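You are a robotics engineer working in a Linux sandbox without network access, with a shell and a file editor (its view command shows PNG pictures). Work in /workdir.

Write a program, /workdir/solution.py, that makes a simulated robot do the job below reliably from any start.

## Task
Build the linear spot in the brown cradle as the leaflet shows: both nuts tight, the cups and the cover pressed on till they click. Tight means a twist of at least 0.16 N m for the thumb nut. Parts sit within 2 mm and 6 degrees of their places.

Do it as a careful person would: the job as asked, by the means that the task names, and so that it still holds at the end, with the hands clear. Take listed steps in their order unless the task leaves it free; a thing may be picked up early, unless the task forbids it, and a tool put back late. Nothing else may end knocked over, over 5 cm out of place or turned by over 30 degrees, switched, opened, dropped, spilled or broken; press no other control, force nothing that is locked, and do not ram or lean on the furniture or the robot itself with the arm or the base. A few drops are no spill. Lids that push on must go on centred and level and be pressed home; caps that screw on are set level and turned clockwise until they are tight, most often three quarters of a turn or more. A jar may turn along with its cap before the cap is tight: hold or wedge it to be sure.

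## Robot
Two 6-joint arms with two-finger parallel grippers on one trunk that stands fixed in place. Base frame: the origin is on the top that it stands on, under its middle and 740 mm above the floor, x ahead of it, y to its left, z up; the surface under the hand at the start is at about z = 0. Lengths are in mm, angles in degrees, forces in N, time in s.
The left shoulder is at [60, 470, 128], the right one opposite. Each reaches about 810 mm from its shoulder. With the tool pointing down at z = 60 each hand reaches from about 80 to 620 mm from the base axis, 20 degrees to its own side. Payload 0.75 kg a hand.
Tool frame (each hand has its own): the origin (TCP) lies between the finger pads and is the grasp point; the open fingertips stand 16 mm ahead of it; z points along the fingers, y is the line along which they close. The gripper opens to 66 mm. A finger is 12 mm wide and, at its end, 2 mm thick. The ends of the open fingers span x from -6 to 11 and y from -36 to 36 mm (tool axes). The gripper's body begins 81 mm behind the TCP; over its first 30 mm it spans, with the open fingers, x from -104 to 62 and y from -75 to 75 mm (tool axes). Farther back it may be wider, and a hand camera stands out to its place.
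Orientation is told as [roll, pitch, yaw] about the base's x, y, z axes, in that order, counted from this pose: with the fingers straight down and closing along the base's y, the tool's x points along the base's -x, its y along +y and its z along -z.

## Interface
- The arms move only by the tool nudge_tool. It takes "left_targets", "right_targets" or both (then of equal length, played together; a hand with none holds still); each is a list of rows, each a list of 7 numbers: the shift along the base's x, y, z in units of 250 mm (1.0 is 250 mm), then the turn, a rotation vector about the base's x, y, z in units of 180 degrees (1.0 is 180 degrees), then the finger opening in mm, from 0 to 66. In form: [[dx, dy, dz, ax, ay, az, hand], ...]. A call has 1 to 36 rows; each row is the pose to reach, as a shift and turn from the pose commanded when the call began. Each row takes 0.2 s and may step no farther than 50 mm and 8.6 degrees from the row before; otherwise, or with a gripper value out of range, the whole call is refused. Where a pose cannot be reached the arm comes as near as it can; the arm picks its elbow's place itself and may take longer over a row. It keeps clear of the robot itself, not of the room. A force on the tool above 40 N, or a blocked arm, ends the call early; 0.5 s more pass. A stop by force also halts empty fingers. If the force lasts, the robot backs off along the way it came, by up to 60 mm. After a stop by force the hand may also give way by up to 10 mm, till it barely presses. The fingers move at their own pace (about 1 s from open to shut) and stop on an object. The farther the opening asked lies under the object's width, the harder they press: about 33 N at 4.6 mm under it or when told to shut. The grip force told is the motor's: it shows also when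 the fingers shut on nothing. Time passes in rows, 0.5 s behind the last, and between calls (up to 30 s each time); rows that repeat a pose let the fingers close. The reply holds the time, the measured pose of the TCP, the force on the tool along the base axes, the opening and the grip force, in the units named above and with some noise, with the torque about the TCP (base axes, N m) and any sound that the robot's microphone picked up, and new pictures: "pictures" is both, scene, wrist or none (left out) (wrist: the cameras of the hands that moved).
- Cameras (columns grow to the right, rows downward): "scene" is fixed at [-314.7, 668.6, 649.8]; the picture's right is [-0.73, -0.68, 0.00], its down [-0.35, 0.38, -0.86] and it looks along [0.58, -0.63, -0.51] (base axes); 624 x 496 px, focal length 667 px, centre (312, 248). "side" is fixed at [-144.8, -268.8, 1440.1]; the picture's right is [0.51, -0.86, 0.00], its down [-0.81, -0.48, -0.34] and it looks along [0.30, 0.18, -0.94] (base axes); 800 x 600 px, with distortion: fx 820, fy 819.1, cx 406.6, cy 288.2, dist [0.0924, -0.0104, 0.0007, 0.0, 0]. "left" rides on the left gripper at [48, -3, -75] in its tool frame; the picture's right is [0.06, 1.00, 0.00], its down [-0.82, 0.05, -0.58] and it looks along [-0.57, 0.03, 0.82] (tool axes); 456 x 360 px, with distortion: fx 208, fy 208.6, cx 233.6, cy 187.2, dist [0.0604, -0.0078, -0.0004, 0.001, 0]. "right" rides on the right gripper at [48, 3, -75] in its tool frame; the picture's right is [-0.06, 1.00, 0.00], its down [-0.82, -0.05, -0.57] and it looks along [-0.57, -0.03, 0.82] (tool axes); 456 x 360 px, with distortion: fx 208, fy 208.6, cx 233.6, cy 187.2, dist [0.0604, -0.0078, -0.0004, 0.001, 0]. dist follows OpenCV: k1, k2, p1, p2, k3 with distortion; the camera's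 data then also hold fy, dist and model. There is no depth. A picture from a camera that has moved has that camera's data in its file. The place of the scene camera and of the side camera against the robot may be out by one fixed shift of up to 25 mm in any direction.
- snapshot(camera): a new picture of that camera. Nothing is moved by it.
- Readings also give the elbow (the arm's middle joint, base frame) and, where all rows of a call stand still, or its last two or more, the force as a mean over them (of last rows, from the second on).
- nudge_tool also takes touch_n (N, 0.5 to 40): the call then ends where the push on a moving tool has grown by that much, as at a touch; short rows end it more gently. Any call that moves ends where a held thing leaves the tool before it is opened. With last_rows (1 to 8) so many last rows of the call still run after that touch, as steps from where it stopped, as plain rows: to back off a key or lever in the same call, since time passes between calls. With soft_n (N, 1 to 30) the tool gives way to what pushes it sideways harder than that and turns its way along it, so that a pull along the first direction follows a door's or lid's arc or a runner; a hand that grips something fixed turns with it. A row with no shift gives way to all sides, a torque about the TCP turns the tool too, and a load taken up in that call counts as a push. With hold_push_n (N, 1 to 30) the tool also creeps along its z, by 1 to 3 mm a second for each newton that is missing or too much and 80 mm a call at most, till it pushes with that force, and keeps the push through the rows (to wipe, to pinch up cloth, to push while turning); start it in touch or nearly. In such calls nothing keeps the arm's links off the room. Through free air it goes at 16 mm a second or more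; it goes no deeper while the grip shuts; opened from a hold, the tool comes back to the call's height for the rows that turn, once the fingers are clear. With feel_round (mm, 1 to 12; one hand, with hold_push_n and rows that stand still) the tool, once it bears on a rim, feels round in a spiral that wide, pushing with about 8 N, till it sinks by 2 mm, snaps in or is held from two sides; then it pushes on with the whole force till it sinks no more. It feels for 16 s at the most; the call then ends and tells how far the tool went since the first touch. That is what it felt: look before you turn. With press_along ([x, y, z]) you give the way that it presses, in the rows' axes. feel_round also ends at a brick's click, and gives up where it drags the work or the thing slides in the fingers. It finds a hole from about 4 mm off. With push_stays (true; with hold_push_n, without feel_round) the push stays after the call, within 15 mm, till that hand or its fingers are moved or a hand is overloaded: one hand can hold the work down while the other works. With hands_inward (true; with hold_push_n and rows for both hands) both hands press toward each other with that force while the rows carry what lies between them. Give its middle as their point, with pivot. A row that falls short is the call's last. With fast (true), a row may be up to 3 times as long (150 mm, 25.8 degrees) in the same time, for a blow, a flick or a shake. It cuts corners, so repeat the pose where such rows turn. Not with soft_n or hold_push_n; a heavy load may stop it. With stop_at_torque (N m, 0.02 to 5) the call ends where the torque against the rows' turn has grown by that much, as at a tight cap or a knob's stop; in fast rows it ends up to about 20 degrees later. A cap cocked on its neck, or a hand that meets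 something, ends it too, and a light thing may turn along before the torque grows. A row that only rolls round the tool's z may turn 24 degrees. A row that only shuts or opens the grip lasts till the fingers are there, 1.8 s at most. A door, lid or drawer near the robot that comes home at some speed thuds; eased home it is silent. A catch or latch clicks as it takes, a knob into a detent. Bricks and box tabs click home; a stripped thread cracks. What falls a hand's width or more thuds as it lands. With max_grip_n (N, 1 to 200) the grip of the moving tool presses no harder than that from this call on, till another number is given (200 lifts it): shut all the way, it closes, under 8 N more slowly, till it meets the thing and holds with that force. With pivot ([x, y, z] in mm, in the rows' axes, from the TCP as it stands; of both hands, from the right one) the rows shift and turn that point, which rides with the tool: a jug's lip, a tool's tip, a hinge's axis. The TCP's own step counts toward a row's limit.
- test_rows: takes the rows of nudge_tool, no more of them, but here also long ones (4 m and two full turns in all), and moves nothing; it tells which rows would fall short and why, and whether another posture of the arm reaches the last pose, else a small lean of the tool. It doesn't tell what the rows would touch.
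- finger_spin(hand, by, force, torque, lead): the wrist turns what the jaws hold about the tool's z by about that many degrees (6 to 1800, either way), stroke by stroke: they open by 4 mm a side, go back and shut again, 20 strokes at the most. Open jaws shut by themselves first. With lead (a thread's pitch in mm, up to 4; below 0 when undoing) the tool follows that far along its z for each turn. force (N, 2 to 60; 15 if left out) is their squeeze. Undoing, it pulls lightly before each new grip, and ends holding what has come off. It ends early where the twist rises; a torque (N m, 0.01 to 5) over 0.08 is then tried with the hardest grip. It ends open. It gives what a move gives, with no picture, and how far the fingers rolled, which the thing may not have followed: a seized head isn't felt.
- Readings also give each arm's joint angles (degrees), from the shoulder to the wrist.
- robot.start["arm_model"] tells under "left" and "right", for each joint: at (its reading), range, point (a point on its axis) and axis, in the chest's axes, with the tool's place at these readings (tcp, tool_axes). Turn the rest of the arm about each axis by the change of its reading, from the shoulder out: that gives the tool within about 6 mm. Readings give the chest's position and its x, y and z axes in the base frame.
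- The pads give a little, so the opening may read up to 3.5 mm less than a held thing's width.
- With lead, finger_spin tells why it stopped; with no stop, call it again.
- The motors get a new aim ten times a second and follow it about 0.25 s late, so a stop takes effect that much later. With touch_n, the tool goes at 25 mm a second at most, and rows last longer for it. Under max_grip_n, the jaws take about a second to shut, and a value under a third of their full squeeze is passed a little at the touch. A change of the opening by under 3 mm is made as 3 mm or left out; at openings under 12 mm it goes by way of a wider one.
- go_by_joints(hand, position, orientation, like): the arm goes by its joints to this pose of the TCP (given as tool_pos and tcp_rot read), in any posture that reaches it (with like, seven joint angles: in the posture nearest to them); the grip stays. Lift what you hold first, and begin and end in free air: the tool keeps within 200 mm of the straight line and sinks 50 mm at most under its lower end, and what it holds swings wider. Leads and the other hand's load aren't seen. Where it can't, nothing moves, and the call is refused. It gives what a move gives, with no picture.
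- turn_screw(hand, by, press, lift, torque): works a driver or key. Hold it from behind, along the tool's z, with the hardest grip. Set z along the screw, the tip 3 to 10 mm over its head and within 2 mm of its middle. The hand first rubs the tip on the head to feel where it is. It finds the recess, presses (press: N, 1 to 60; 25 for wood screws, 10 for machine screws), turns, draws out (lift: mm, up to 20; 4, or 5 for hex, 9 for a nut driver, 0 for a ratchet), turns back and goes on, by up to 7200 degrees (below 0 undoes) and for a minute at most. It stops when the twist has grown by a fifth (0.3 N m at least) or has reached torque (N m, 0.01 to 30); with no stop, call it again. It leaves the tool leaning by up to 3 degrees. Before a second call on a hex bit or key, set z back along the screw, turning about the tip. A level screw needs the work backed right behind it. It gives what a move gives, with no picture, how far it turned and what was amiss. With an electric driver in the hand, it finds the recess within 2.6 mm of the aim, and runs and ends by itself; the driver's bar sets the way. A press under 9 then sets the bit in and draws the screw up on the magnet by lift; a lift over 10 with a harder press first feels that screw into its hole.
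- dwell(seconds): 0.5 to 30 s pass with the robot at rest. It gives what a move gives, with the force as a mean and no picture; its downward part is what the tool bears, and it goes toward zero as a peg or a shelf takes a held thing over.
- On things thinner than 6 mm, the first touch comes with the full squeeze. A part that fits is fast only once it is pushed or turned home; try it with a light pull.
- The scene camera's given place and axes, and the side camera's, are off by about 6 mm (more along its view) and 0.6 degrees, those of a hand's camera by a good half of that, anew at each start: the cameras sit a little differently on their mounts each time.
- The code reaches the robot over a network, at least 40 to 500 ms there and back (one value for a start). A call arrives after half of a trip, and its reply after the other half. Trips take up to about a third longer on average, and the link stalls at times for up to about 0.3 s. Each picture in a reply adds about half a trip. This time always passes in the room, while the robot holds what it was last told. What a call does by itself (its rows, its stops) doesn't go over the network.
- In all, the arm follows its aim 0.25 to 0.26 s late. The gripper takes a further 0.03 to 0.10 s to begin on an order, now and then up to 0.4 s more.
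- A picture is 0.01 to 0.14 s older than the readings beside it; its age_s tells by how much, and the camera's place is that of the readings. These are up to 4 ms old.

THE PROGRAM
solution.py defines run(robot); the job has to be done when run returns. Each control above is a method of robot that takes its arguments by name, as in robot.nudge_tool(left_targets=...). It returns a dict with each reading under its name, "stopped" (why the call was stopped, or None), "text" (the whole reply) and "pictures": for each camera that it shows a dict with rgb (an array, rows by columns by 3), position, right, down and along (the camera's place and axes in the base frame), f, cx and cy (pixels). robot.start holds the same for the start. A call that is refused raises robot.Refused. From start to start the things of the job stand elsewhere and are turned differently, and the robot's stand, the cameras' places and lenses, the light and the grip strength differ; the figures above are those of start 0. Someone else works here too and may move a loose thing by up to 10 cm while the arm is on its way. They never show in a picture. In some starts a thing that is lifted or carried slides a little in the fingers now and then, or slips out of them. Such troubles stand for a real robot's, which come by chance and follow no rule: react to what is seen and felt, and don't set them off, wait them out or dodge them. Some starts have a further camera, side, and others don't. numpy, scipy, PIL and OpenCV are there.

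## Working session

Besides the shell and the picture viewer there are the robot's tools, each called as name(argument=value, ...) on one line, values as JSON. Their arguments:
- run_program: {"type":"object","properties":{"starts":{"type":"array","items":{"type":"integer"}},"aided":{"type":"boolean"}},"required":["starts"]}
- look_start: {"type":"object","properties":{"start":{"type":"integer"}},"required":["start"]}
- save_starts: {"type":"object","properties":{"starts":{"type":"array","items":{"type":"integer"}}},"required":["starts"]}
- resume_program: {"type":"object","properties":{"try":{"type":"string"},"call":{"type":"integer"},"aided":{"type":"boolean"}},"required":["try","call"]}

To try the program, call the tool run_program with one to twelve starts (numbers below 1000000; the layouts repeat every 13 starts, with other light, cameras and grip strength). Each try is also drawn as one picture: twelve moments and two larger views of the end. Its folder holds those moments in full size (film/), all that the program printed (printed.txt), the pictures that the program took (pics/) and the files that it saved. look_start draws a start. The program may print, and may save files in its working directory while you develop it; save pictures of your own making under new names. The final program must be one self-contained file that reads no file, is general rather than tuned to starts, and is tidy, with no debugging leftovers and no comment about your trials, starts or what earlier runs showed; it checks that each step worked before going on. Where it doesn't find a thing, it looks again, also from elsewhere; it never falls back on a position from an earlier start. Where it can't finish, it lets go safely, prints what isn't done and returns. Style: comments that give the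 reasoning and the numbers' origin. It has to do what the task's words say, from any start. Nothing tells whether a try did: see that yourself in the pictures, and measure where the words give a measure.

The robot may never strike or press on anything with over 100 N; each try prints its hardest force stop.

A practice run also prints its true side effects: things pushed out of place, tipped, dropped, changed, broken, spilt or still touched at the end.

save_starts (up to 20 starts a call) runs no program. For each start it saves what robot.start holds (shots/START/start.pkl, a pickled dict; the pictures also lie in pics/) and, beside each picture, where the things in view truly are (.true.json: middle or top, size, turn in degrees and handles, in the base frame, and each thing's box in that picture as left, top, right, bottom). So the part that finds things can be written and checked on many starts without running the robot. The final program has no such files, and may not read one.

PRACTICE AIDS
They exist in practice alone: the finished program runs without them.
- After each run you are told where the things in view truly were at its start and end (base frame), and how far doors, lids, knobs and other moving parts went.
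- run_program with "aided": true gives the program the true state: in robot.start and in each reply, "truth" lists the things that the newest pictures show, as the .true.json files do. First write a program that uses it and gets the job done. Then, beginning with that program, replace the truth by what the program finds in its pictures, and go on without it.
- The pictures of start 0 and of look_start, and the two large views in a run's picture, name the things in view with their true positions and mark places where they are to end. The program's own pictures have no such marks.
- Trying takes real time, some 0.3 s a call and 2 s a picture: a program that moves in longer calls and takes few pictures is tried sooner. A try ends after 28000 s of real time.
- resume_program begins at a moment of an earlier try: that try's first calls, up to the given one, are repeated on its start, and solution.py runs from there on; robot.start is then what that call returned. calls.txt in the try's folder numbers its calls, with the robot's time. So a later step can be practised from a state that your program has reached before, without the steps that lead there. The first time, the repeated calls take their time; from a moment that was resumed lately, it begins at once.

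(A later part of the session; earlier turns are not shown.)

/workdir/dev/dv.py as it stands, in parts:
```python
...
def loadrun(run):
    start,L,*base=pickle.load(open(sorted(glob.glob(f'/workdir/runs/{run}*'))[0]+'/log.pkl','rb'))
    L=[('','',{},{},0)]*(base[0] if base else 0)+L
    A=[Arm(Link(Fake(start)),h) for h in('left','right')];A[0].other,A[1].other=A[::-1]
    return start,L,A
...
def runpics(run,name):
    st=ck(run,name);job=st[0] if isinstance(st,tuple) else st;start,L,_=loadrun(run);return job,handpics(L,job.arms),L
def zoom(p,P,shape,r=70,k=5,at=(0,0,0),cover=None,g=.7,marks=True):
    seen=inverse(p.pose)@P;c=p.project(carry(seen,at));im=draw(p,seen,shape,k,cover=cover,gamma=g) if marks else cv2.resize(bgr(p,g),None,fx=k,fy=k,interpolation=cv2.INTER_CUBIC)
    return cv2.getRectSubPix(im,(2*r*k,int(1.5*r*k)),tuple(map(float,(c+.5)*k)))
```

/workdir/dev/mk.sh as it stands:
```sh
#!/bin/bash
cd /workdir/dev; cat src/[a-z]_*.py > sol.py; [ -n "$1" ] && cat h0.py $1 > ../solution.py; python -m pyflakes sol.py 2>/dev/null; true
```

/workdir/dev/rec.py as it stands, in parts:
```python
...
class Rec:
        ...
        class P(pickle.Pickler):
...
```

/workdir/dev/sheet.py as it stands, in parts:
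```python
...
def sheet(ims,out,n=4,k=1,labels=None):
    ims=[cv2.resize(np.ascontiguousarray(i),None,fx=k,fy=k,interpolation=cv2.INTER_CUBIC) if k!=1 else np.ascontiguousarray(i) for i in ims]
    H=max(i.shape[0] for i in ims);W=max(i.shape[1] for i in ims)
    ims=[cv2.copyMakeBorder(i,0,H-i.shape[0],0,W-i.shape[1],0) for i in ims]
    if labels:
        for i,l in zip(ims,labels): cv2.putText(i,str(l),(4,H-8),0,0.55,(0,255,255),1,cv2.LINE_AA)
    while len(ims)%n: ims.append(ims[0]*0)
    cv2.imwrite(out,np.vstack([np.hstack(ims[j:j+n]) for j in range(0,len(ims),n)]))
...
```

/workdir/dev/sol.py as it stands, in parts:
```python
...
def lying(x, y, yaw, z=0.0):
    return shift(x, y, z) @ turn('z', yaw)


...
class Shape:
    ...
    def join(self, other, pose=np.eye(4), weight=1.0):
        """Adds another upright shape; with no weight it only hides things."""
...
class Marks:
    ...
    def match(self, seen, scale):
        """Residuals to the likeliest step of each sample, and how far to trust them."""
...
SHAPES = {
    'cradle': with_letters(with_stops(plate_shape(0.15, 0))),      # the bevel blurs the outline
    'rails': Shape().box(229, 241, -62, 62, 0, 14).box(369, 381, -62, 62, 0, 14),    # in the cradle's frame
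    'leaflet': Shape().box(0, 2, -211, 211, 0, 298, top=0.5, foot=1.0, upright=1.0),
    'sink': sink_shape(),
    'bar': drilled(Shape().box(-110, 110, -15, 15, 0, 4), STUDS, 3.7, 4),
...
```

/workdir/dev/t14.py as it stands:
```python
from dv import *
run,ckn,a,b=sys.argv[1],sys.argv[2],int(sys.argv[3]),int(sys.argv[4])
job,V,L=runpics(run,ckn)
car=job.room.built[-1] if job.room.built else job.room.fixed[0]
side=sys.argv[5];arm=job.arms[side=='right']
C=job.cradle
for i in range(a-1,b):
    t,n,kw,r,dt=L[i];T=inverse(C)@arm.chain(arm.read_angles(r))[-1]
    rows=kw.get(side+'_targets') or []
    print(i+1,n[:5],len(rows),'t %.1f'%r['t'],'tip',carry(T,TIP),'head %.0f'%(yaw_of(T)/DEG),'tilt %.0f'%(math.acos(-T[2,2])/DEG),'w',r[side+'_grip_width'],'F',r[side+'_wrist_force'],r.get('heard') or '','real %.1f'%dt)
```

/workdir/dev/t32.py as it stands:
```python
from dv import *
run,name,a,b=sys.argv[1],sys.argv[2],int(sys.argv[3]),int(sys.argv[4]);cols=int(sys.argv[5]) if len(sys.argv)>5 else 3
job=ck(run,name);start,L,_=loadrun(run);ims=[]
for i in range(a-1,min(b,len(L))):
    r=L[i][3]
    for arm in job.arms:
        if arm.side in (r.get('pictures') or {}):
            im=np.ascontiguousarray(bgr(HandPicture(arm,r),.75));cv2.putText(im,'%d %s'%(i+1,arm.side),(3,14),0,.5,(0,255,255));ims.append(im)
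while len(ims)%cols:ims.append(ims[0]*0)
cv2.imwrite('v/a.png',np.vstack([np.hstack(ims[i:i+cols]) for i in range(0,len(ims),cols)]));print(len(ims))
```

View /workdir/dev/v/a.png

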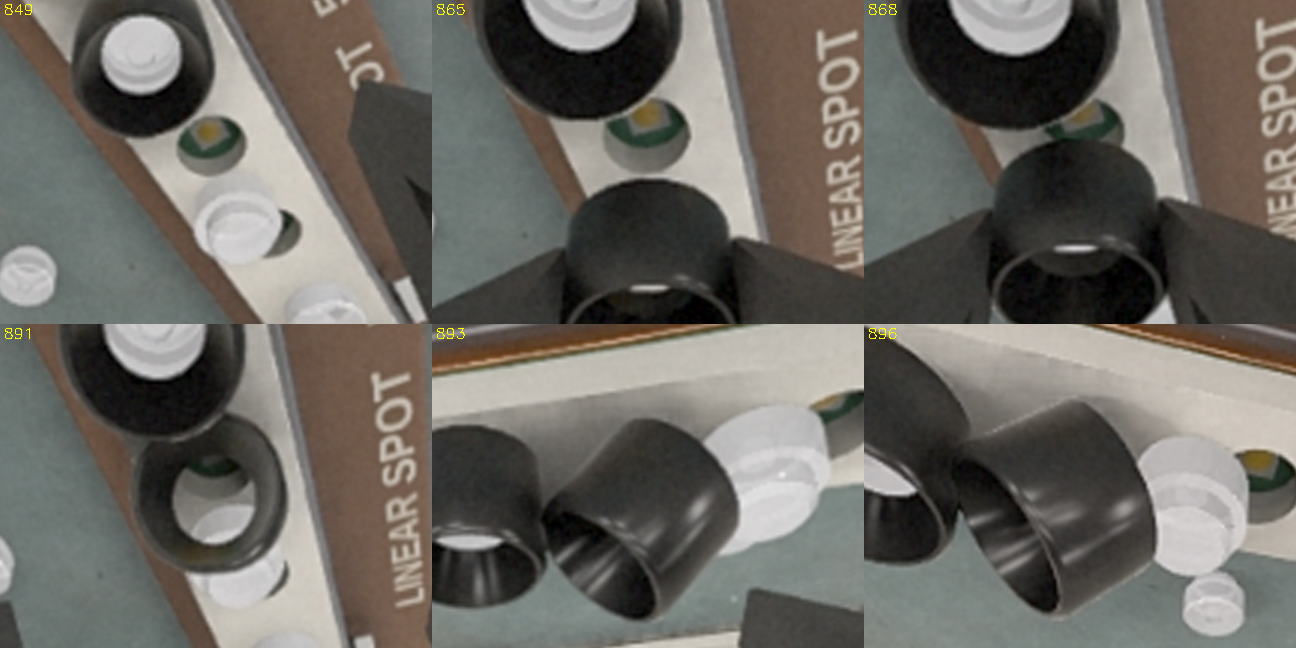

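```bash
cd /workdir/dev; python t14.py 046_start60 849 812 849 right | cut -c1-125; cat > t33.py <<'E'
from dv import *
job,V,L=runpics('046_start60','849');P={p.call:p for p in V};cs=[c for c in P if 785<c<850];print(cs)
A=lying(382.31,13.81,0,53.6);ims=[]
for c in [cs[0]]+cs[-5:]:
    im=zoom(P[c],A,SHAPES['cup'],72,3,(0,0,7),marks=False);cv2.putText(im,str(c),(3,14),0,.5,(0,255,255));ims.append(im)
sheet(ims,'v/a.png',3)
E
python t33.py
```

```text
812 nudge 4 t 2045.0 tip [-63.15   0.64  74.44] head 150 tilt 12 w 27.1 F [-0.4, -1.4, -1.1]  real 1.4
813 nudge 13 t 2048.3 tip [-62.49  -0.45  75.28] head 150 tilt 13 w 27.1 F [-0.6, -0.9, -1.4]  real 2.9
814 nudge 1 t 2049.2 tip [-62.45  -0.47  75.39] head 150 tilt 13 w 27.1 F [-2.3, -1.7, -0.4]  real 1.2
815 nudge 13 t 2052.6 tip [-62.45  -1.64  74.98] head 150 tilt 13 w 27.1 F [-0.6, -1.9, 0.4]  real 2.8
816 nudge 13 t 2055.9 tip [-62.79  -0.36  69.84] head 150 tilt 12 w 27.1 F [-2.1, -3.1, 0.0]  real 2.6
817 nudge 3 t 2057.2 tip [-62.35  -0.69  69.97] head 150 tilt 12 w 27.1 F [-0.1, -0.4, -0.2]  real 1.1
818 nudge 3 t 2058.6 tip [-62.26  -0.68  70.16] head 150 tilt 12 w 27.1 F [-0.3, -0.9, 0.0]  real 1.1
819 nudge 1 t 2059.8 tip [-62.32  -0.49  70.06] head 150 tilt 12 w 35.0 F [-0.2, -0.9, -0.6]  real 1.0
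820 nudge 7 t 2061.9 tip [-62.79  -1.14  98.74] head 150 tilt 12 w 35.0 F [-0.9, -1.8, -1.5]  real 1.0
821 nudge 1 t 2063.2 tip [-62.74  -0.88  99.51] head 150 tilt 12 w 66.0 F [-2.5, -4.3, -1.7]  real 0.5
822 nudge 1 t 2064.1 tip [-62.57  -0.93  99.74] head 150 tilt 12 w 66.0 F [-2.2, -3.1, -1.7]  real 0.8
823 nudge 6 t 2066.2 tip [-63.27   0.39 105.01] head 150 tilt 3 w 66.0 F [-0.5, 0.4, -1.2]  real 1.1
824 nudge 1 t 2067.1 tip [-63.19   0.4  105.01] head 150 tilt 3 w 66.0 F [-0.5, -1.3, 0.0]  real 0.8
825 nudge 7 t 2069.4 tip [-63.39   0.37  84.61] head 150 tilt 3 w 10.6 F [-3.7, -4.5, -0.6]  real 1.1
826 nudge 13 t 2072.8 tip [-61.61  -1.18  84.48] head 150 tilt 4 w 10.6 F [1.3, 2.0, 1.1]  real 1.6
827 nudge 13 t 2076.2 tip [-61.88  -0.01  84.43] head 150 tilt 3 w 10.6 F [1.2, 1.9, 0.1]  real 1.7
828 nudge 13 t 2079.5 tip [-63.18   0.06  81.9 ] head 150 tilt 3 w 10.6 F [0.7, 1.4, -0.8]  real 1.6
829 nudge 13 t 2082.8 tip [-62.77  -0.67  83.73] head 150 tilt 3 w 10.6 F [1.1, 1.7, 0.7]  real 1.6
830 nudge 13 t 2086.1 tip [-62.72  -0.49  75.87] head 150 tilt 3 w 10.6 F [0.3, 2.8, 0.9]  real 1.6
831 nudge 13 t 2089.4 tip [-63.31   0.48  69.59] head 150 tilt 2 w 10.6 F [0.8, 1.5, 1.6]  real 5.7
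832 nudge 13 t 2092.7 tip [-63.62   0.14  69.05] head 150 tilt 2 w 10.6 F [1.2, -0.2, 2.1]  real 7.4
833 nudge 13 t 2096.0 tip [-63.28  -0.38  67.87] head 150 tilt 2 w 10.2 F [1.0, 0.0, 3.1]  real 7.2
834 nudge 13 t 2099.3 tip [-63.23  -0.22  67.65] head 150 tilt 2 w 10.2 F [0.2, -1.4, 5.0]  real 7.6
835 nudge 13 t 2102.7 tip [-62.9   -0.42  67.55] head 150 tilt 2 w 10.2 F [1.1, 1.1, 6.4]  real 7.4
836 nudge 13 t 2105.9 tip [-62.85  -0.16  67.32] head 150 tilt 1 w 10.2 F [-2.7, -4.1, 4.4]  real 7.4
837 nudge 13 t 2109.2 tip [-62.8   -0.52  67.05] head 150 tilt 2 w 10.2 F [-0.8, -1.2, 8.4]  real 6.8
838 nudge 13 t 2112.8 tip [-62.46  -0.76  66.87] head 150 tilt 2 w 10.2 F [2.5, 2.5, 12.3]  real 6.6
839 nudge 3 t 2114.1 tip [-62.69  -0.65  66.84] head 150 tilt 2 w 9.9 F [4.3, 7.3, 4.5]  real 2.4
840 nudge 8 t 2116.4 tip [-62.71  -0.64  66.88] head 150 tilt 2 w 9.9 F [3.1, 3.2, 12.5]  real 4.1
841 nudge 3 t 2117.7 tip [-62.66  -0.75  66.78] head 150 tilt 2 w 9.9 F [2.1, 2.6, 13.8]  real 2.4
842 nudge 3 t 2118.9 tip [-62.6   -0.72  66.59] head 150 tilt 2 w 9.9 F [2.0, 2.3, 17.5]  real 2.4
843 nudge 3 t 2120.2 tip [-63.02  -0.54  66.55] head 150 tilt 2 w 9.9 F [-2.0, -2.3, 17.0]  real 2.9
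844 nudge 3 t 2121.6 tip [-62.97  -0.72  65.62] head 150 tilt 2 w 9.9 F [0.0, -1.1, 20.1] snap real 2.7
845 nudge 6 t 2123.5 tip [-62.77  -0.8   65.58] head 150 tilt 2 w 9.9 F [-0.7, -1.1, -2.8]  real 3.5
846 nudge 1 t 2124.9 tip [-62.83  -0.85  65.64] head 150 tilt 2 w 10.2 F [-1.2, -1.9, -4.1]  real 2.4
847 nudge 7 t 2127.0 tip [-63.51  -1.73  94.5 ] head 150 tilt 1 w 6.9 F [-1.1, -1.6, -1.4]  real 2.3
848 nudge 1 t 2129.6 tip [-65.29  -0.5   95.25] head 150 tilt 1 w 66.0 F [-1.6, -1.6, -0.4]  real 0.9
849 nudge 1 t 2130.4 tip [-65.17  -0.52  95.24] head 150 tilt 1 w 66.0 F [-0.9, -2.1, 0.3]  real 0.7
[789, 792, 795, 805, 807, 809, 811, 814, 822, 824, 849]
```

View /workdir/dev/v/a.png

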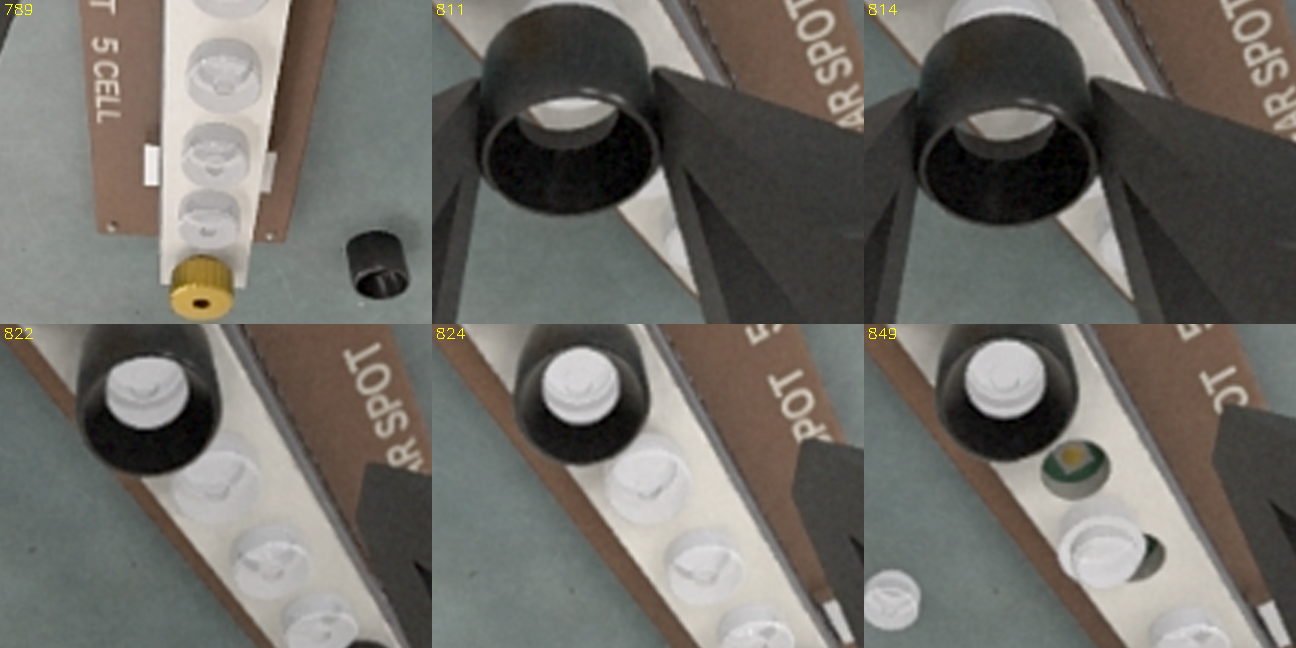

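```bash
cd /workdir/dev
cat > t34.py <<'E'
from dv import *
import re
for f in sorted(glob.glob('/workdir/runs/04[046]_start*/out.txt')):
    lines=open(f).read().split('\n');run=f.split('/')[-2];L=None
    for i,l in enumerate(lines):
        m=re.match(r'STOP (\d+) (\w+) stopped in row (\d+) \((\w+) hand\): the held',l)
        if not m:continue
        n,kind,row,side=int(m[1]),m[2],int(m[3]),m[4]
        head=[x for x in lines[:i] if re.match(r'[A-Z]+ \d+ \d+ (left|right)',x)];nxt=[x for x in lines[i:] if re.match(r'[A-Z]+ \d+ \d+ (left|right)',x)]
        if L is None:start,L,A=loadrun(run)
        rows=np.array(L[n-1][2][side+'_targets'])[:,:3]*250
        g=lambda x:np.array(x.split('[')[1].split(']')[0].split(),float)
        print(run[:3],run[9:],'lift',len(head),kind,'row',row,'of',len(rows),'rows',' '.join('%.0f/%.0f'%(np.hypot(*r[:2]),r[2]) for r in rows[:row]),'| landed',(g(nxt[0])-g(head[-1])).round() if nxt else None,'F',L[n-2][3][side+'_gripper_force'])
E
python t34.py
```

```text
040 38 lift 2 bar row 7 of 17 rows 2/7 25/13 58/20 83/25 94/20 110/22 132/25 | landed [-33. -71. -14.] F 29.8
044 40 lift 7 nut row 12 of 35 rows 0/-0 0/-0 0/-0 0/-0 0/-0 0/-0 0/-0 0/-0 0/-0 0/-0 0/-0 0/-0 | landed [ 83. 180.  -0.] F 32.4
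044 43 lift 2 bar row 7 of 19 rows 4/11 22/11 49/17 68/22 59/22 60/23 71/25 | landed [-62.  -6. -14.] F 33.2
044 45 lift 2 bar row 8 of 21 rows 2/10 24/9 52/13 79/17 98/20 91/19 92/21 98/23 | landed [-84. -19. -14.] F 32.9
044 47 lift 1 sink row 4 of 23 rows 1/19 16/14 32/15 49/15 | landed [3. 5. 0.] F 32.7
046 53 lift 1 sink row 6 of 17 rows 2/21 20/16 39/16 62/16 88/17 116/17 | landed [ 4. -3. -6.] F 32.5
046 54 lift 3 strip row 3 of 3 rows 4/8 7/16 7/16 | landed [-0. -0. -0.] F 30.2
046 54 lift 4 strip row 3 of 3 rows 4/8 7/15 7/15 | landed [-4. -0. -0.] F 30.0
046 54 lift 6 strip row 1 of 7 rows 3/16 | landed None F 29.9
046 55 lift 7 lens row 3 of 26 rows 3/26 2/52 2/72 | landed [  97. -685.   -0.] F 31.1
046 59 lift 3 strip row 5 of 18 rows 2/21 19/13 36/14 56/16 79/18 | landed [-27. -32.   4.] F 33.4
046 59 lift 7 nut row 5 of 14 rows 2/26 24/24 47/26 74/29 105/33 | landed [-17.  -3.  -1.] F 32.9
046 63 lift 4 carrier row 11 of 20 rows 2/22 18/14 37/16 56/18 79/20 103/23 131/26 160/29 191/32 221/35 252/38 | landed [ -12. -145.    0.] F 33.3
046 63 lift 7 nut row 6 of 7 rows 3/9 3/18 3/27 3/33 3/33 3/33 | landed [ 1.  1. -0.] F 32.7
```

```bash
cd /workdir/dev; for f in ../runs/04[46]_start*/out.txt; do echo -n "${f:8:3}_${f:17:2} "; grep -h "torques" $f | sed 's/ *torques //; s/, 0\./ /g; s/\[0\./[/' | tr '\n' ' '; echo; done; python t14.py 046_start63 622 612 622 right | cut -c1-110; python - <<'E'
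from dv import *
start,L,A=loadrun('046_start63')
for i in range(634,664):
    r=L[i][3];print(i+1,r['right_wrist_torque'],r['right_grip_width'],r['right_gripper_force'],r['right_joint angles'][-1],r['right_tool_pos'],r['right_wrist_force'])
E
```

```text
044_39 [19 21 21 17 24 14 09 1] [16 23 23 21 25 27 26 29] 
044_40 [12 02 15 19 24 21 28 28] [07 1 12 06 02 1 06 07] [24 26 31] 
044_41 [13 21 2 16 15 11 09 23] [22 25 29 32] 
044_42 [13 23 23 25 29 33] [24 19 26 28 32] 
044_43 [13 18 2 2 21 24 29 25] [2 24 28 22 16 08 11 12] 
044_44 [21 25 27 29 22 26 16 19] [2 24 27 27 34] 
044_45 [13 12 21 22 25 25 24 35] [14 2 22 25 28 23 32] 
044_46 [17 23 26 22 19 19 18, -0.04] [26 2 16 15 11 21 24 24] 
044_47 [21 21 29 27 32] [17 21 26 27 28 31] 
044_48 [25 25 28 21 22 05 15 21] [25 25 26 13 21 17 28 28] 
044_49 [21 22 26 26 26 24 21 15] [2 21 2 19 29 33] 
044_51 [22 2 28 27 25 23 2 15] [18 2 22 24 23 23 16 1] 
046_52 [2 22 06 11 2 24 25 28] [19 23 24 31] 
046_53 
046_54 
046_55 [18 24 24 24 26 28 27 32] [22 28 34] 
046_57 [16 2 22 29 33] [08 16 18 22 22 26 27 33] 
046_58 [14 08 1 18 18 23 2 29] [21 22 29 29 33] 
046_59 [16 15 21 25 22 28 27 33] 
046_60 [18 27 3] [19 25 21 21 23 25 29 32] 
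046_62 [2 25 21 18 19 15 1 13] [16 23 28 31] 
046_63 [18 2 17 2 16 09 1 15] [22 32] [18 19 23 21 25 14 19 15] 
046_64 [22 22 32] [2 24 31] 
046_74 [13 15 13 09 17 25 25 31] [11 17 22 21 23 24 28 33] 
612 nudge 3 t 1645.9 tip [-100.44   -1.49   60.18] head -98 tilt 1 w 31.1 F [-2.3, -0.3, -1.2]  real 0.7
613 nudge 1 t 1647.3 tip [-98.69  -1.16  60.41] head -98 tilt 1 w 21.4 F [-1.3, -0.6, 1.0]  real 1.6
614 nudge 35 t 1656.8 tip [-97.25   0.74  60.18] head 22 tilt 1 w 21.4 F [0.3, 0.0, 0.0]  real 19.2
615 nudge 3 t 1658.3 tip [-97.25   0.83  60.18] head 22 tilt 1 w 21.4 F [0.1, -0.3, -1.2]  real 2.4
616 nudge 1 t 1659.5 tip [-98.12   0.54  60.26] head 22 tilt 1 w 31.3 F [-0.4, -0.5, -1.0]  real 1.2
617 nudge 13 t 1663.0 tip [-102.18   -1.74   61.05] head -99 tilt 2 w 31.3 F [-2.8, -2.2, -0.9]  real 1.5
618 nudge 5 t 1664.9 tip [-97.84  -3.5   67.14] head -98 tilt 0 w 31.3 F [0.5, 1.6, -0.4]  real 0.8
619 nudge 3 t 1666.3 tip [-98.48  -2.88  67.31] head -98 tilt 0 w 31.3 F [-0.7, -0.8, -0.9]  real 0.7
620 nudge 1 t 1667.8 tip [-98.52  -2.94  68.29] head -98 tilt 1 w 0.0 F [-2.2, -3.7, -0.7]  real 1.0
621 nudge 1 t 1669.1 tip [-98.17  -2.43  68.48] head -99 tilt 1 w 7.9 F [-1.9, -1.6, -0.7]  real 0.6
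622 nudge 7 t 1671.5 tip [-98.64  -2.56  98.57] head -99 tilt 1 w 7.9 F [0.7, -0.1, -0.3]  real 1.1
635 [0.02, -0.01, 0.0] 31.0 0.1 -120.3 [328.5, -111.5, 75.5] [-3.3, -3.7, -0.9]
636 [0.24, -0.09, -0.06] 21.4 33.3 -120.4 [328.3, -108.3, 76.9] [-2.4, -0.9, 0.3]
637 [-0.07, 0.0, -0.11] 21.4 33.0 -8.4 [331.1, -107.1, 76.6] [0.5, 0.1, -1.2]
638 [-0.01, 0.06, -0.01] 31.3 0.0 -8.6 [331.6, -107.4, 76.5] [0.6, 1.6, 0.3]
639 [0.09, -0.01, -0.02] 31.3 0.1 -9.2 [333.0, -104.9, 116.1] [0.1, -0.2, -0.6]
640 [-0.01, 0.04, -0.01] 31.3 0.1 -9.2 [333.1, -105.7, 116.4] [-0.7, -1.5, -0.4]
641 [0.02, 0.01, 0.02] 31.3 0.1 -0.4 [333.0, -105.1, 116.2] [-0.5, -0.1, 0.4]
642 [0.04, 0.01, 0.04] 31.3 0.1 0.0 [332.0, -109.3, 101.6] [0.1, 0.8, -0.2]
643 [0.0, 0.03, -0.03] 31.3 0.0 -0.2 [331.5, -108.2, 101.7] [1.0, 0.8, 0.6]
644 [0.0, 0.04, 0.0] 31.3 0.1 0.1 [331.0, -109.0, 96.8] [-1.1, -0.4, 0.3]
645 [0.0, -0.02, 0.01] 31.3 0.1 -0.2 [331.0, -108.9, 91.4] [-0.4, -1.6, 0.6]
646 [0.06, -0.01, 0.01] 31.3 0.0 -0.3 [330.5, -108.0, 86.9] [-1.5, -2.0, -0.2]
647 [-0.02, 0.05, 0.01] 31.3 0.1 -0.1 [331.1, -108.6, 81.5] [-1.4, -1.8, 0.9]
648 [-0.04, -0.03, -0.03] 31.3 0.1 0.2 [330.9, -108.6, 77.4] [0.3, -0.4, 0.9]
649 [0.0, -0.03, 0.05] 31.3 0.0 -0.1 [330.9, -109.1, 76.1] [-0.1, -1.6, 0.3]
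650 [-0.01, 0.03, 0.05] 31.3 0.0 -0.1 [330.9, -109.5, 76.4] [-0.9, -1.0, 0.0]
651 [0.05, 0.05, 0.02] 31.3 0.1 -0.1 [331.0, -109.4, 76.5] [-0.2, 0.6, -0.6]
652 [0.16, 0.07, 0.06] 21.8 32.9 -0.1 [330.1, -108.8, 76.5] [-1.0, -1.0, 0.9]
653 [0.16, 0.08, 0.18] 21.8 33.1 2.4 [330.1, -108.8, 76.5] [-0.3, -0.4, 0.6]
654 [0.15, 0.05, 0.19] 21.8 33.0 5.3 [330.0, -108.8, 76.6] [-0.8, 0.2, -0.3]
655 [0.21, 0.06, 0.23] 21.8 33.0 8.5 [330.0, -108.8, 76.6] [-1.6, -2.0, 0.3]
656 [0.08, 0.2, 0.21] 21.8 33.2 11.4 [330.1, -108.7, 76.6] [-0.6, 0.3, -0.3]
657 [0.08, 0.07, 0.25] 21.8 33.1 14.4 [329.8, -108.9, 76.6] [-0.7, -0.4, 0.8]
658 [-0.1, -0.08, 0.14] 21.8 33.1 17.3 [330.2, -108.6, 76.6] [0.1, -0.4, 0.4]
659 [0.09, 0.06, 0.19] 21.8 32.5 20.3 [329.9, -108.8, 76.6] [0.8, -0.7, 1.0]
660 [-0.08, -0.04, 0.15] 21.8 32.9 23.3 [330.2, -108.6, 76.6] [0.4, 0.7, 0.2]
661 [0.18, 0.01, -0.02] 21.8 32.6 23.4 [330.1, -108.7, 76.7] [-0.8, -1.2, -0.6]
662 [0.05, 0.01, 0.02] 31.7 0.0 23.4 [330.0, -109.9, 76.8] [-0.6, -1.0, -1.2]
663 [0.0, -0.01, 0.01] 31.7 0.0 23.4 [329.4, -109.7, 106.7] [1.0, 0.2, 0.2]
664 [0.06, 0.0, 0.0] 65.7 0.0 23.4 [329.6, -111.0, 107.0] [-0.2, -1.1, 0.0]
```

```bash
cd /workdir/dev; F='^  File\|^    [a-z]*\.\|Traceback\|real\|aligned\|CHECK\|settled\|measured\|  #'; echo == 55; sed -n '/^TROUBLE 535/,$p' ../runs/046_start55/out.txt | grep "^LENS\|found\|^stock" | cut -c1-140; grep -B9 "^STOP 535" ../runs/046_start55/out.txt | grep -v "$F" | cut -c1-120;  grep -B7 -A14 "^TROUBLE 831" ../runs/046_start55/out.txt | grep -v "$F" | cut -c1-120; echo == 62; grep -B6 -A3 "^TROUBLE 948\|^TROUBLE 1015\|^TROUBLE 1020" ../runs/046_start62/out.txt | grep -v "$F" | cut -c1-120; echo == 64;  grep -B6 -A12 "^TROUBLE 1205" ../runs/046_start64/out.txt | grep -v "$F" | cut -c1-120
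```

```text
== 55
LENS 535 1265 right True 5.7 [ 389.71 -505.76   -0.4 ] [387.24 -23.45  47.6 ] tilt 11 9.0
LENS 571 1339 right True 7.3 [ 369.75 -312.44   -0.39] [386.87  40.61  47.6 ] tilt 21 9.0
LENS 609 1425 right True 7.8 [ 349.62 -165.57   -0.03] [387.01  72.31  47.6 ] tilt 29 9.0
LENS 640 1487 right True 12.9 [445.95 -13.78  -0.36] [387.37   9.46  47.6 ] tilt 13 9.0
  found [(1.0, array([292.05, 180.07,  -0.1 ]))] near [292.82 179.     0.  ]
LENS 681 1584 left True 4.0 [292.05 180.07  -0.1 ] [387.21 105.57  47.6 ] tilt 3 9.0
  sink at [  -0.12   -1.6  -179.88]
LENS 518 1229 left True 4.0 [292.99 179.31  -0.35] [387.42 104.55  47.6 ] tilt 3 9.0
  refit lens [-0.09 -0.12  0.03  0.02 -0.02 -0.01] 1.0 27
  refit lens [-0.02  0.1   0.02 -0.   -0.03 -0.  ] 1.0 28
  at grasp [ 0.43  0.5   0.22 -0.08  0.96  0.12]
  in hand [-0.01 -0.32  0.    0.09  0.01 -0.01] 1.0 15 19.5
  in hand [-0.01 -0.01 -0.01  0.08  0.04 -0.  ] 1.0 15 19.5
  seat cup 828 [ 0.99 -0.63  4.26  0.95  0.34  0.03] 0.45 54
  seat cup 831 [ 0.75  1.18 -1.37 -0.15  0.21 -0.  ] 0.45 39
TROUBLE 831 the cup is not seated
CUP 833 1931 left True 1.0 [388.56  11.08  58.67] [387.7   41.98  53.6 ] tilt 13 9.0
  refit cup [-1.53  1.82  0.03 -0.12 -0.05  0.  ] 0.64 58
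  refit cup [ 1.2  -2.61  0.28 -0.14  0.13  0.  ] 0.56 61
  at grasp [-0.01  0.3  -0.19  0.22  0.01 -0.21]
  in hand [-0.3  -1.1  -0.86 -0.23  0.02  0.02] 0.73 42 27.3
  in hand [ 0.51  0.   -0.67 -0.68  0.66  0.01] 0.8 42 27.3
  in hand [ 0.25  0.07 -0.76  0.11 -0.16  0.01] 0.8 43 27.3
== 62
  sink at [   0.27   -0.54 -179.86]
CUP 946 2487 right True 2.5 [ 190.36 -481.83    0.06] [379.31 -26.09  53.6 ] tilt 19 9.0
TROUBLE 948 right hand out of reach, approached as far as the arm can
CUP 951 2501 right True 2.5 [ 190.36 -481.83    0.06] [379.31 -26.09  53.6 ] tilt 19 9.0
  refit cup [-0.14 -0.15 -0.03 -0.02 -0.02 -0.01] 0.91 39
--
  sink at [   0.99   -0.35 -179.79]
CLIP 1012 2657 left True 0.4 [331.63 369.47   1.79] [378.87 167.24  25.  ] tilt 5 9.0
  refit clip [ 0.54  0.25 -0.03 -0.    0.01  0.07] 0.08 51
TROUBLE 1015 the clip is not where it was
CLIP 1017 2673 left True 1.3 [337.11 339.05   1.19] [378.87 167.24  25.  ] tilt 5 9.0
  refit clip [-0.19 -0.67  0.02  0.02 -0.    0.08] 0.07 51
TROUBLE 1020 the clip is not where it was
  found [] near [337.11 339.05   0.  ]
stock [('cover', 0.97, 497, -392, 1), ('clip', 0.99, 251, -43, 0), ('clip', 0.94, 238, -394, -1)] 3
== 64
  pushed 30 [-0.55  1.4  -0.79] 27.9 [-0.4, -0.3, 27.9]
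  pushed 33 [-0.49  1.4  -0.77] 27.9 [-0.4, -2.6, 32.0]
  pushed 36 [-0.51  1.44 -0.88] 27.9 [-0.3, -1.9, 33.7]
  pushed 39 [-0.46  1.39 -0.89] 27.9 [-0.1, 0.5, 35.5]
  pushed 42 [-0.54  1.51 -0.86] 27.9 [-2.6, 2.4, 35.0]
TROUBLE 1205 the cover did not click
  seat cover 1207 [0. 0. 0. 0. 0. 0.] 0.0 0
  seat cover 1210 [-0.54  1.29  2.13 -0.3   0.87  0.16] 0.98 244
  touch left 0.4734841893201036 [-0.91  1.17  0.54  0.76  0.54 -0.09] 27.7 3.0008883673584585
  pushed 12 [-0.33  0.24 -0.1 ] 27.7 [-0.4, -1.0, 8.7]
  pushed 15 [-0.2   0.34 -0.3 ] 27.5 [1.1, -3.2, 14.0]
```

```bash
cd /workdir/dev; ls -d ../runs/043* ../runs/041* ../runs/02[0-9]*; grep "truth\|^CUP\|snap" ../runs/043*/out.txt | sed 's/ nut([^)]*)//g; s/rier([^)]*)//; s/sink([^)]*)//; s/ bar([^)]*)//; s/trip([^)]*)//; s/  */ /g' | cut -c1-200 | awk '{k=$0; sub(/^ *truth [0-9]+/,"",k); if(k!=p)print; p=k}' | head -40
```

```text
../runs/020_start0
../runs/021_start0
../runs/022_start0
../runs/023_start0
../runs/024_start0
../runs/025_start0
../runs/026_start0
../runs/027_start0
../runs/028_start0
../runs/029_start0
../runs/041_start0
../runs/043_start31
CUP 739 1718 right True 0.1 [ 364.5 -563.39 0.34] [378.18 -60.71 53.6 ] tilt 5 9.0
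 truth 742 lens(381 -93 55 y-60) lens(381 -60 55 y150) lens(381 -28 55 y-112) lens(381 3 55 y-177)
 truth 761 lens(380 -125 55 y46) lens(381 -93 55 y-60) lens(381 -60 55 y150) lens(381 -28 55 y-112) lens(381 3 55 y-177)
 truth 775 lens(380 -125 55 y46) lens(381 -93 55 y-60) lens(380 -60 55 y152) lens(381 -28 55 y-112) lens(381 3 55 y-177)
CUP 775 1802 right True 0.1 [377.68 -60.5 56.93] [378.18 -60.71 53.6 ] tilt 5 9.0
 truth 777 lens(380 -125 55 y46) lens(381 -93 55 y-60) lens(380 -60 55 y152) lens(381 -28 55 y-112) lens(381 3 55 y-177)
 truth 790 lens(381 -93 55 y-60) lens(380 -60 55 y152) lens(381 -28 55 y-112) lens(381 3 55 y-177)
 truth 797 lens(380 -125 55 y46) lens(381 -93 55 y-60) lens(380 -60 55 y152) lens(381 -28 55 y-112) lens(381 3 55 y-177)
 truth 806 lens(380 -125 55 y46) lens(381 -93 55 y-60) lens(381 -60 55 y157) lens(381 -28 55 y-112) lens(381 3 55 y-177)
 # 821 {'heard': 'snap'}
 truth 826 lens(380 -125 55 y46) lens(381 -93 55 y-60) lens(381 -60 55 y157) lens(381 -28 55 y-112) lens(381 3 55 y-177)
CUP 826 1907 right True 0.1 [ 234.34 -272.72 0.22] [378.14 -92.28 53.6 ] tilt 5 9.0
 truth 828 lens(380 -125 55 y46) lens(381 -93 55 y-60) lens(381 -60 55 y157) lens(381 -28 55 y-112) lens(381 3 55 y-177)
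 truth 839 lens(381 -93 55 y-60) lens(381 -60 55 y157) lens(381 -28 55 y-112) lens(381 3 55 y-177)
 truth 841 lens(380 -125 55 y46) lens(381 -93 55 y-60) lens(381 -60 55 y157) lens(381 -28 55 y-112) lens(381 3 55 y-177)
 truth 857 lens(380 -125 55 y46) lens(380 -92 55 y-61) lens(381 -60 55 y157) lens(381 -28 55 y-112) lens(381 3 55 y-177)
 # 874 {'heard': 'snap'}
 truth 879 lens(380 -124 55 y46) lens(380 -92 55 y-61) lens(381 -60 55 y157) lens(381 -27 55 y-112) lens(381 4 55 y-177)
CUP 879 2019 right True 0.8 [ 513.21 -110.02 0.09] [378.48 -27.84 53.6 ] tilt 13 9.0
 truth 881 lens(380 -92 55 y-61) lens(381 -60 55 y157) lens(381 -27 55 y-112) lens(381 4 55 y-177) cup(381 -92 64 y125)
 truth 892 lens(380 -92 55 y-61) lens(381 -60 55 y157) lens(381 -27 55 y-112) lens(381 4 55 y-177) cup(516 -109 40 y127) cup(381 -92 64 y125)
 truth 894 lens(380 -92 55 y-61) lens(381 -60 55 y157) lens(381 -27 55 y-112) lens(381 4 55 y-177) cup(381 -92 64 y125) cup(381 -27 91 y168)
 truth 896 lens(380 -92 55 y-61) lens(381 -60 55 y157) lens(381 -27 55 y-112) lens(381 4 55 y-177) cup(381 -92 64 y125) cup(383 -26 81 y167)
 truth 899 lens(380 -92 55 y-61) lens(381 -60 55 y157) lens(381 -27 55 y-112) lens(381 4 55 y-177) cup(381 -92 64 y125) cup(382 -28 80 y167)
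 truth 907 lens(380 -92 55 y-61) lens(381 -60 55 y157) lens(381 -27 55 y-111) lens(381 4 55 y-177) cup(381 -92 64 y125) cup(381 -28 65 y166)
 # 925 {'heard': 'snap'}
 truth 930 lens(380 -92 55 y-61) lens(381 -60 55 y157) lens(381 -28 55 y-112) cup(380 -92 64 y125) cup(381 -28 64 y153)
CUP 930 2126 right True 1.3 [ 277.64 -145.39 0.01] [378.47 4.1 53.6 ] tilt 13 9.0
 truth 932 lens(380 -125 55 y46) lens(380 -92 55 y-61) lens(381 -60 55 y157) lens(381 -28 55 y-112) cup(381 -28 64 y153)
 truth 945 lens(380 -125 55 y46) lens(380 -92 55 y-61) lens(381 -60 55 y157) lens(381 -28 55 y-112) cup(282 -145 42 y-149) cup(381 -28 64 y153)
 truth 947 lens(380 -92 55 y-61) lens(381 -60 55 y157) lens(381 -28 55 y-112) cup(380 -92 64 y125) cup(381 -28 64 y153) cup(383 6 91 y-97)
 truth 949 lens(380 -92 55 y-61) lens(381 -60 55 y157) lens(381 -28 55 y-112) cup(380 -92 64 y125) cup(381 -28 64 y153) cup(382 5 80 y-97)
 truth 950 lens(380 -92 55 y-61) lens(381 -60 55 y157) lens(381 -28 55 y-112) cup(380 -92 64 y125) cup(381 -28 64 y153) cup(382 6 80 y-97)
 truth 968 lens(380 -125 55 y46) lens(380 -92 55 y-61) lens(381 -60 55 y157) lens(381 -28 55 y-112) cup(381 -28 64 y153) cup(381 4 65 y-103)
 # 982 {'heard': 'snap'}
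 truth 987 lens(380 -124 55 y46) lens(380 -92 55 y-61) lens(380 -60 55 y157) lens(380 -28 55 y-111) cup(380 -28 64 y153) cup(380 4 64 y-116)
CUP 987 2259 right True 1.3 [ 194.9 -411.73 0.09] [ 377.84 -124.18 53.6 ] tilt 11 9.0
 truth 990 lens(380 -124 55 y46) lens(380 -92 55 y-61) lens(380 -60 55 y157) lens(380 -28 55 y-111) cup(380 -28 64 y153) cup(380 4 64 y-116)
 truth 1005 lens(380 -124 55 y46) lens(380 -92 55 y-61) lens(380 -60 55 y157) lens(380 -28 55 y-111) cup(199 -411 41 y-90) cup(380 -28 64 y153) cup(380 4 64 y-116)
 truth 1007 lens(380 -124 55 y46) lens(380 -92 55 y-61) lens(380 -60 55 y157) lens(380 -28 55 y-111) cup(381 -123 92 y-2) cup(380 -28 64 y153) cup(380 4 64 y-116)
```

```bash
cd /workdir/dev; ls; wc -l src/*; cat mk.sh; cat h0.py; cat y1.py; cat ed.py
```

```text
__pycache__
ba.pkl
ba.py
build.py
cal0.pkl
cal1.pkl
cal1.py
cal12.pkl
cal2.pkl
cal2.py
cam.py
cr.pkl
dv.py
e1.py
e2.py
e3.py
e4.py
e5.py
e6.py
e7.py
ed.py
fitcradle.py
fitfinger.py
h0.py
head.txt
inv0.pkl
inv1.pkl
inv10.pkl
inv11.pkl
inv2.pkl
inv3.pkl
inv4.pkl
inv5.pkl
inv6.pkl
inv7.pkl
inv8.pkl
inv9.pkl
last.py
lens29.pkl
lens30.pkl
lens31.pkl
lens32.pkl
lens33.pkl
lens34.pkl
lens35.pkl
lens36.pkl
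lens37.pkl
lens38.pkl
lenstake.pkl
lib0.py
lv.py
mk.sh
o0.txt
o5.txt
old
plot.py
rec.py
round.pkl
seat.pkl
seg.sh
sheet.py
sinksets.pkl
sol.py
src
t.py
t10.py
t11.py
t12.py
t13.py
t14.py
t15.py
t16.py
t17.py
t18.py
t19.py
t2.py
t20.py
t21.py
t22.py
t23.py
t24.py
t25.py
t26.py
t27.py
t28.py
t29.py
t3.py
t30.py
t31.py
t32.py
t33.py
t34.py
t4.py
t5.py
t6.py
t7.py
t8.py
t9.py
t_top.py
tcal.py
true.pkl
tv.py
v
x1.py
x2.py
x3.py
x4.py
x5.py
x6.py
x7.py
x8.py
x9.py
xl.py
y1.py
y2.py
y3.py
y4.py
y5.py
    88 src/a_geom.py
   314 src/b_vision.py
   153 src/c_arm.py
   134 src/d_parts.py
    72 src/e_calib.py
   293 src/f_motion.py
   126 src/g_find.py
   206 src/h_plan.py
   599 src/i_job.py
  1985 total
#!/bin/bash
cd /workdir/dev; cat src/[a-z]_*.py > sol.py; [ -n "$1" ] && cat h0.py $1 > ../solution.py; python -m pyflakes sol.py 2>/dev/null; true
import sys; sys.path.insert(0,'/workdir/dev')
import importlib, shutil, os, time
shutil.copy('/workdir/dev/sol.py','sol.py');sys.path.insert(0,os.getcwd())
from sol import *
from rec import *
real=sys.stdout;sys.stdout = open('out.txt', 'w', buffering=1)
def drive(R,job,fresh,last='cover',limit=3):
  advance=Job.advance;t0=time.time();fails={}
  class Enough(Exception):pass
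  def adv(self,kind):
    R.tag=kind;R.keep(str(R.n),job)
    try:advance(self,kind)
    except Trouble:
      fails[kind]=fails.get(kind,0)+1
      if fails[kind]>limit:print(traceback.format_exc());raise Enough()
      raise
    finally:print('   real',round(time.time()-t0),'cpu',round(time.process_time()))
  Job.advance=adv
  try:
    if fresh:job.survey()
    else:
      for t in job.room.things():t.shape=SHAPES[t.kind]
    for kind in STEPS:
      if job.goals(kind):job.finish(kind)
      if kind==last:break
    R.keep('end',job)
    for arm in job.arms:job.park(arm)
  except Exception: print(traceback.format_exc())
  finally:
    R.save();print('built',len(job.room.built),'troubles',fails,'t',round(job.link.reply['t']),'real',round(time.time()-t0),file=real)
def run(robot):
  R=Rec(robot);job=Job(R);drive(R,job,True)
def sub(f,a,b):
    s=open('/workdir/dev/src/'+f).read();assert s.count(a)==1,(f,a,s.count(a));open('/workdir/dev/src/'+f,'w').write(s.replace(a,b))
```

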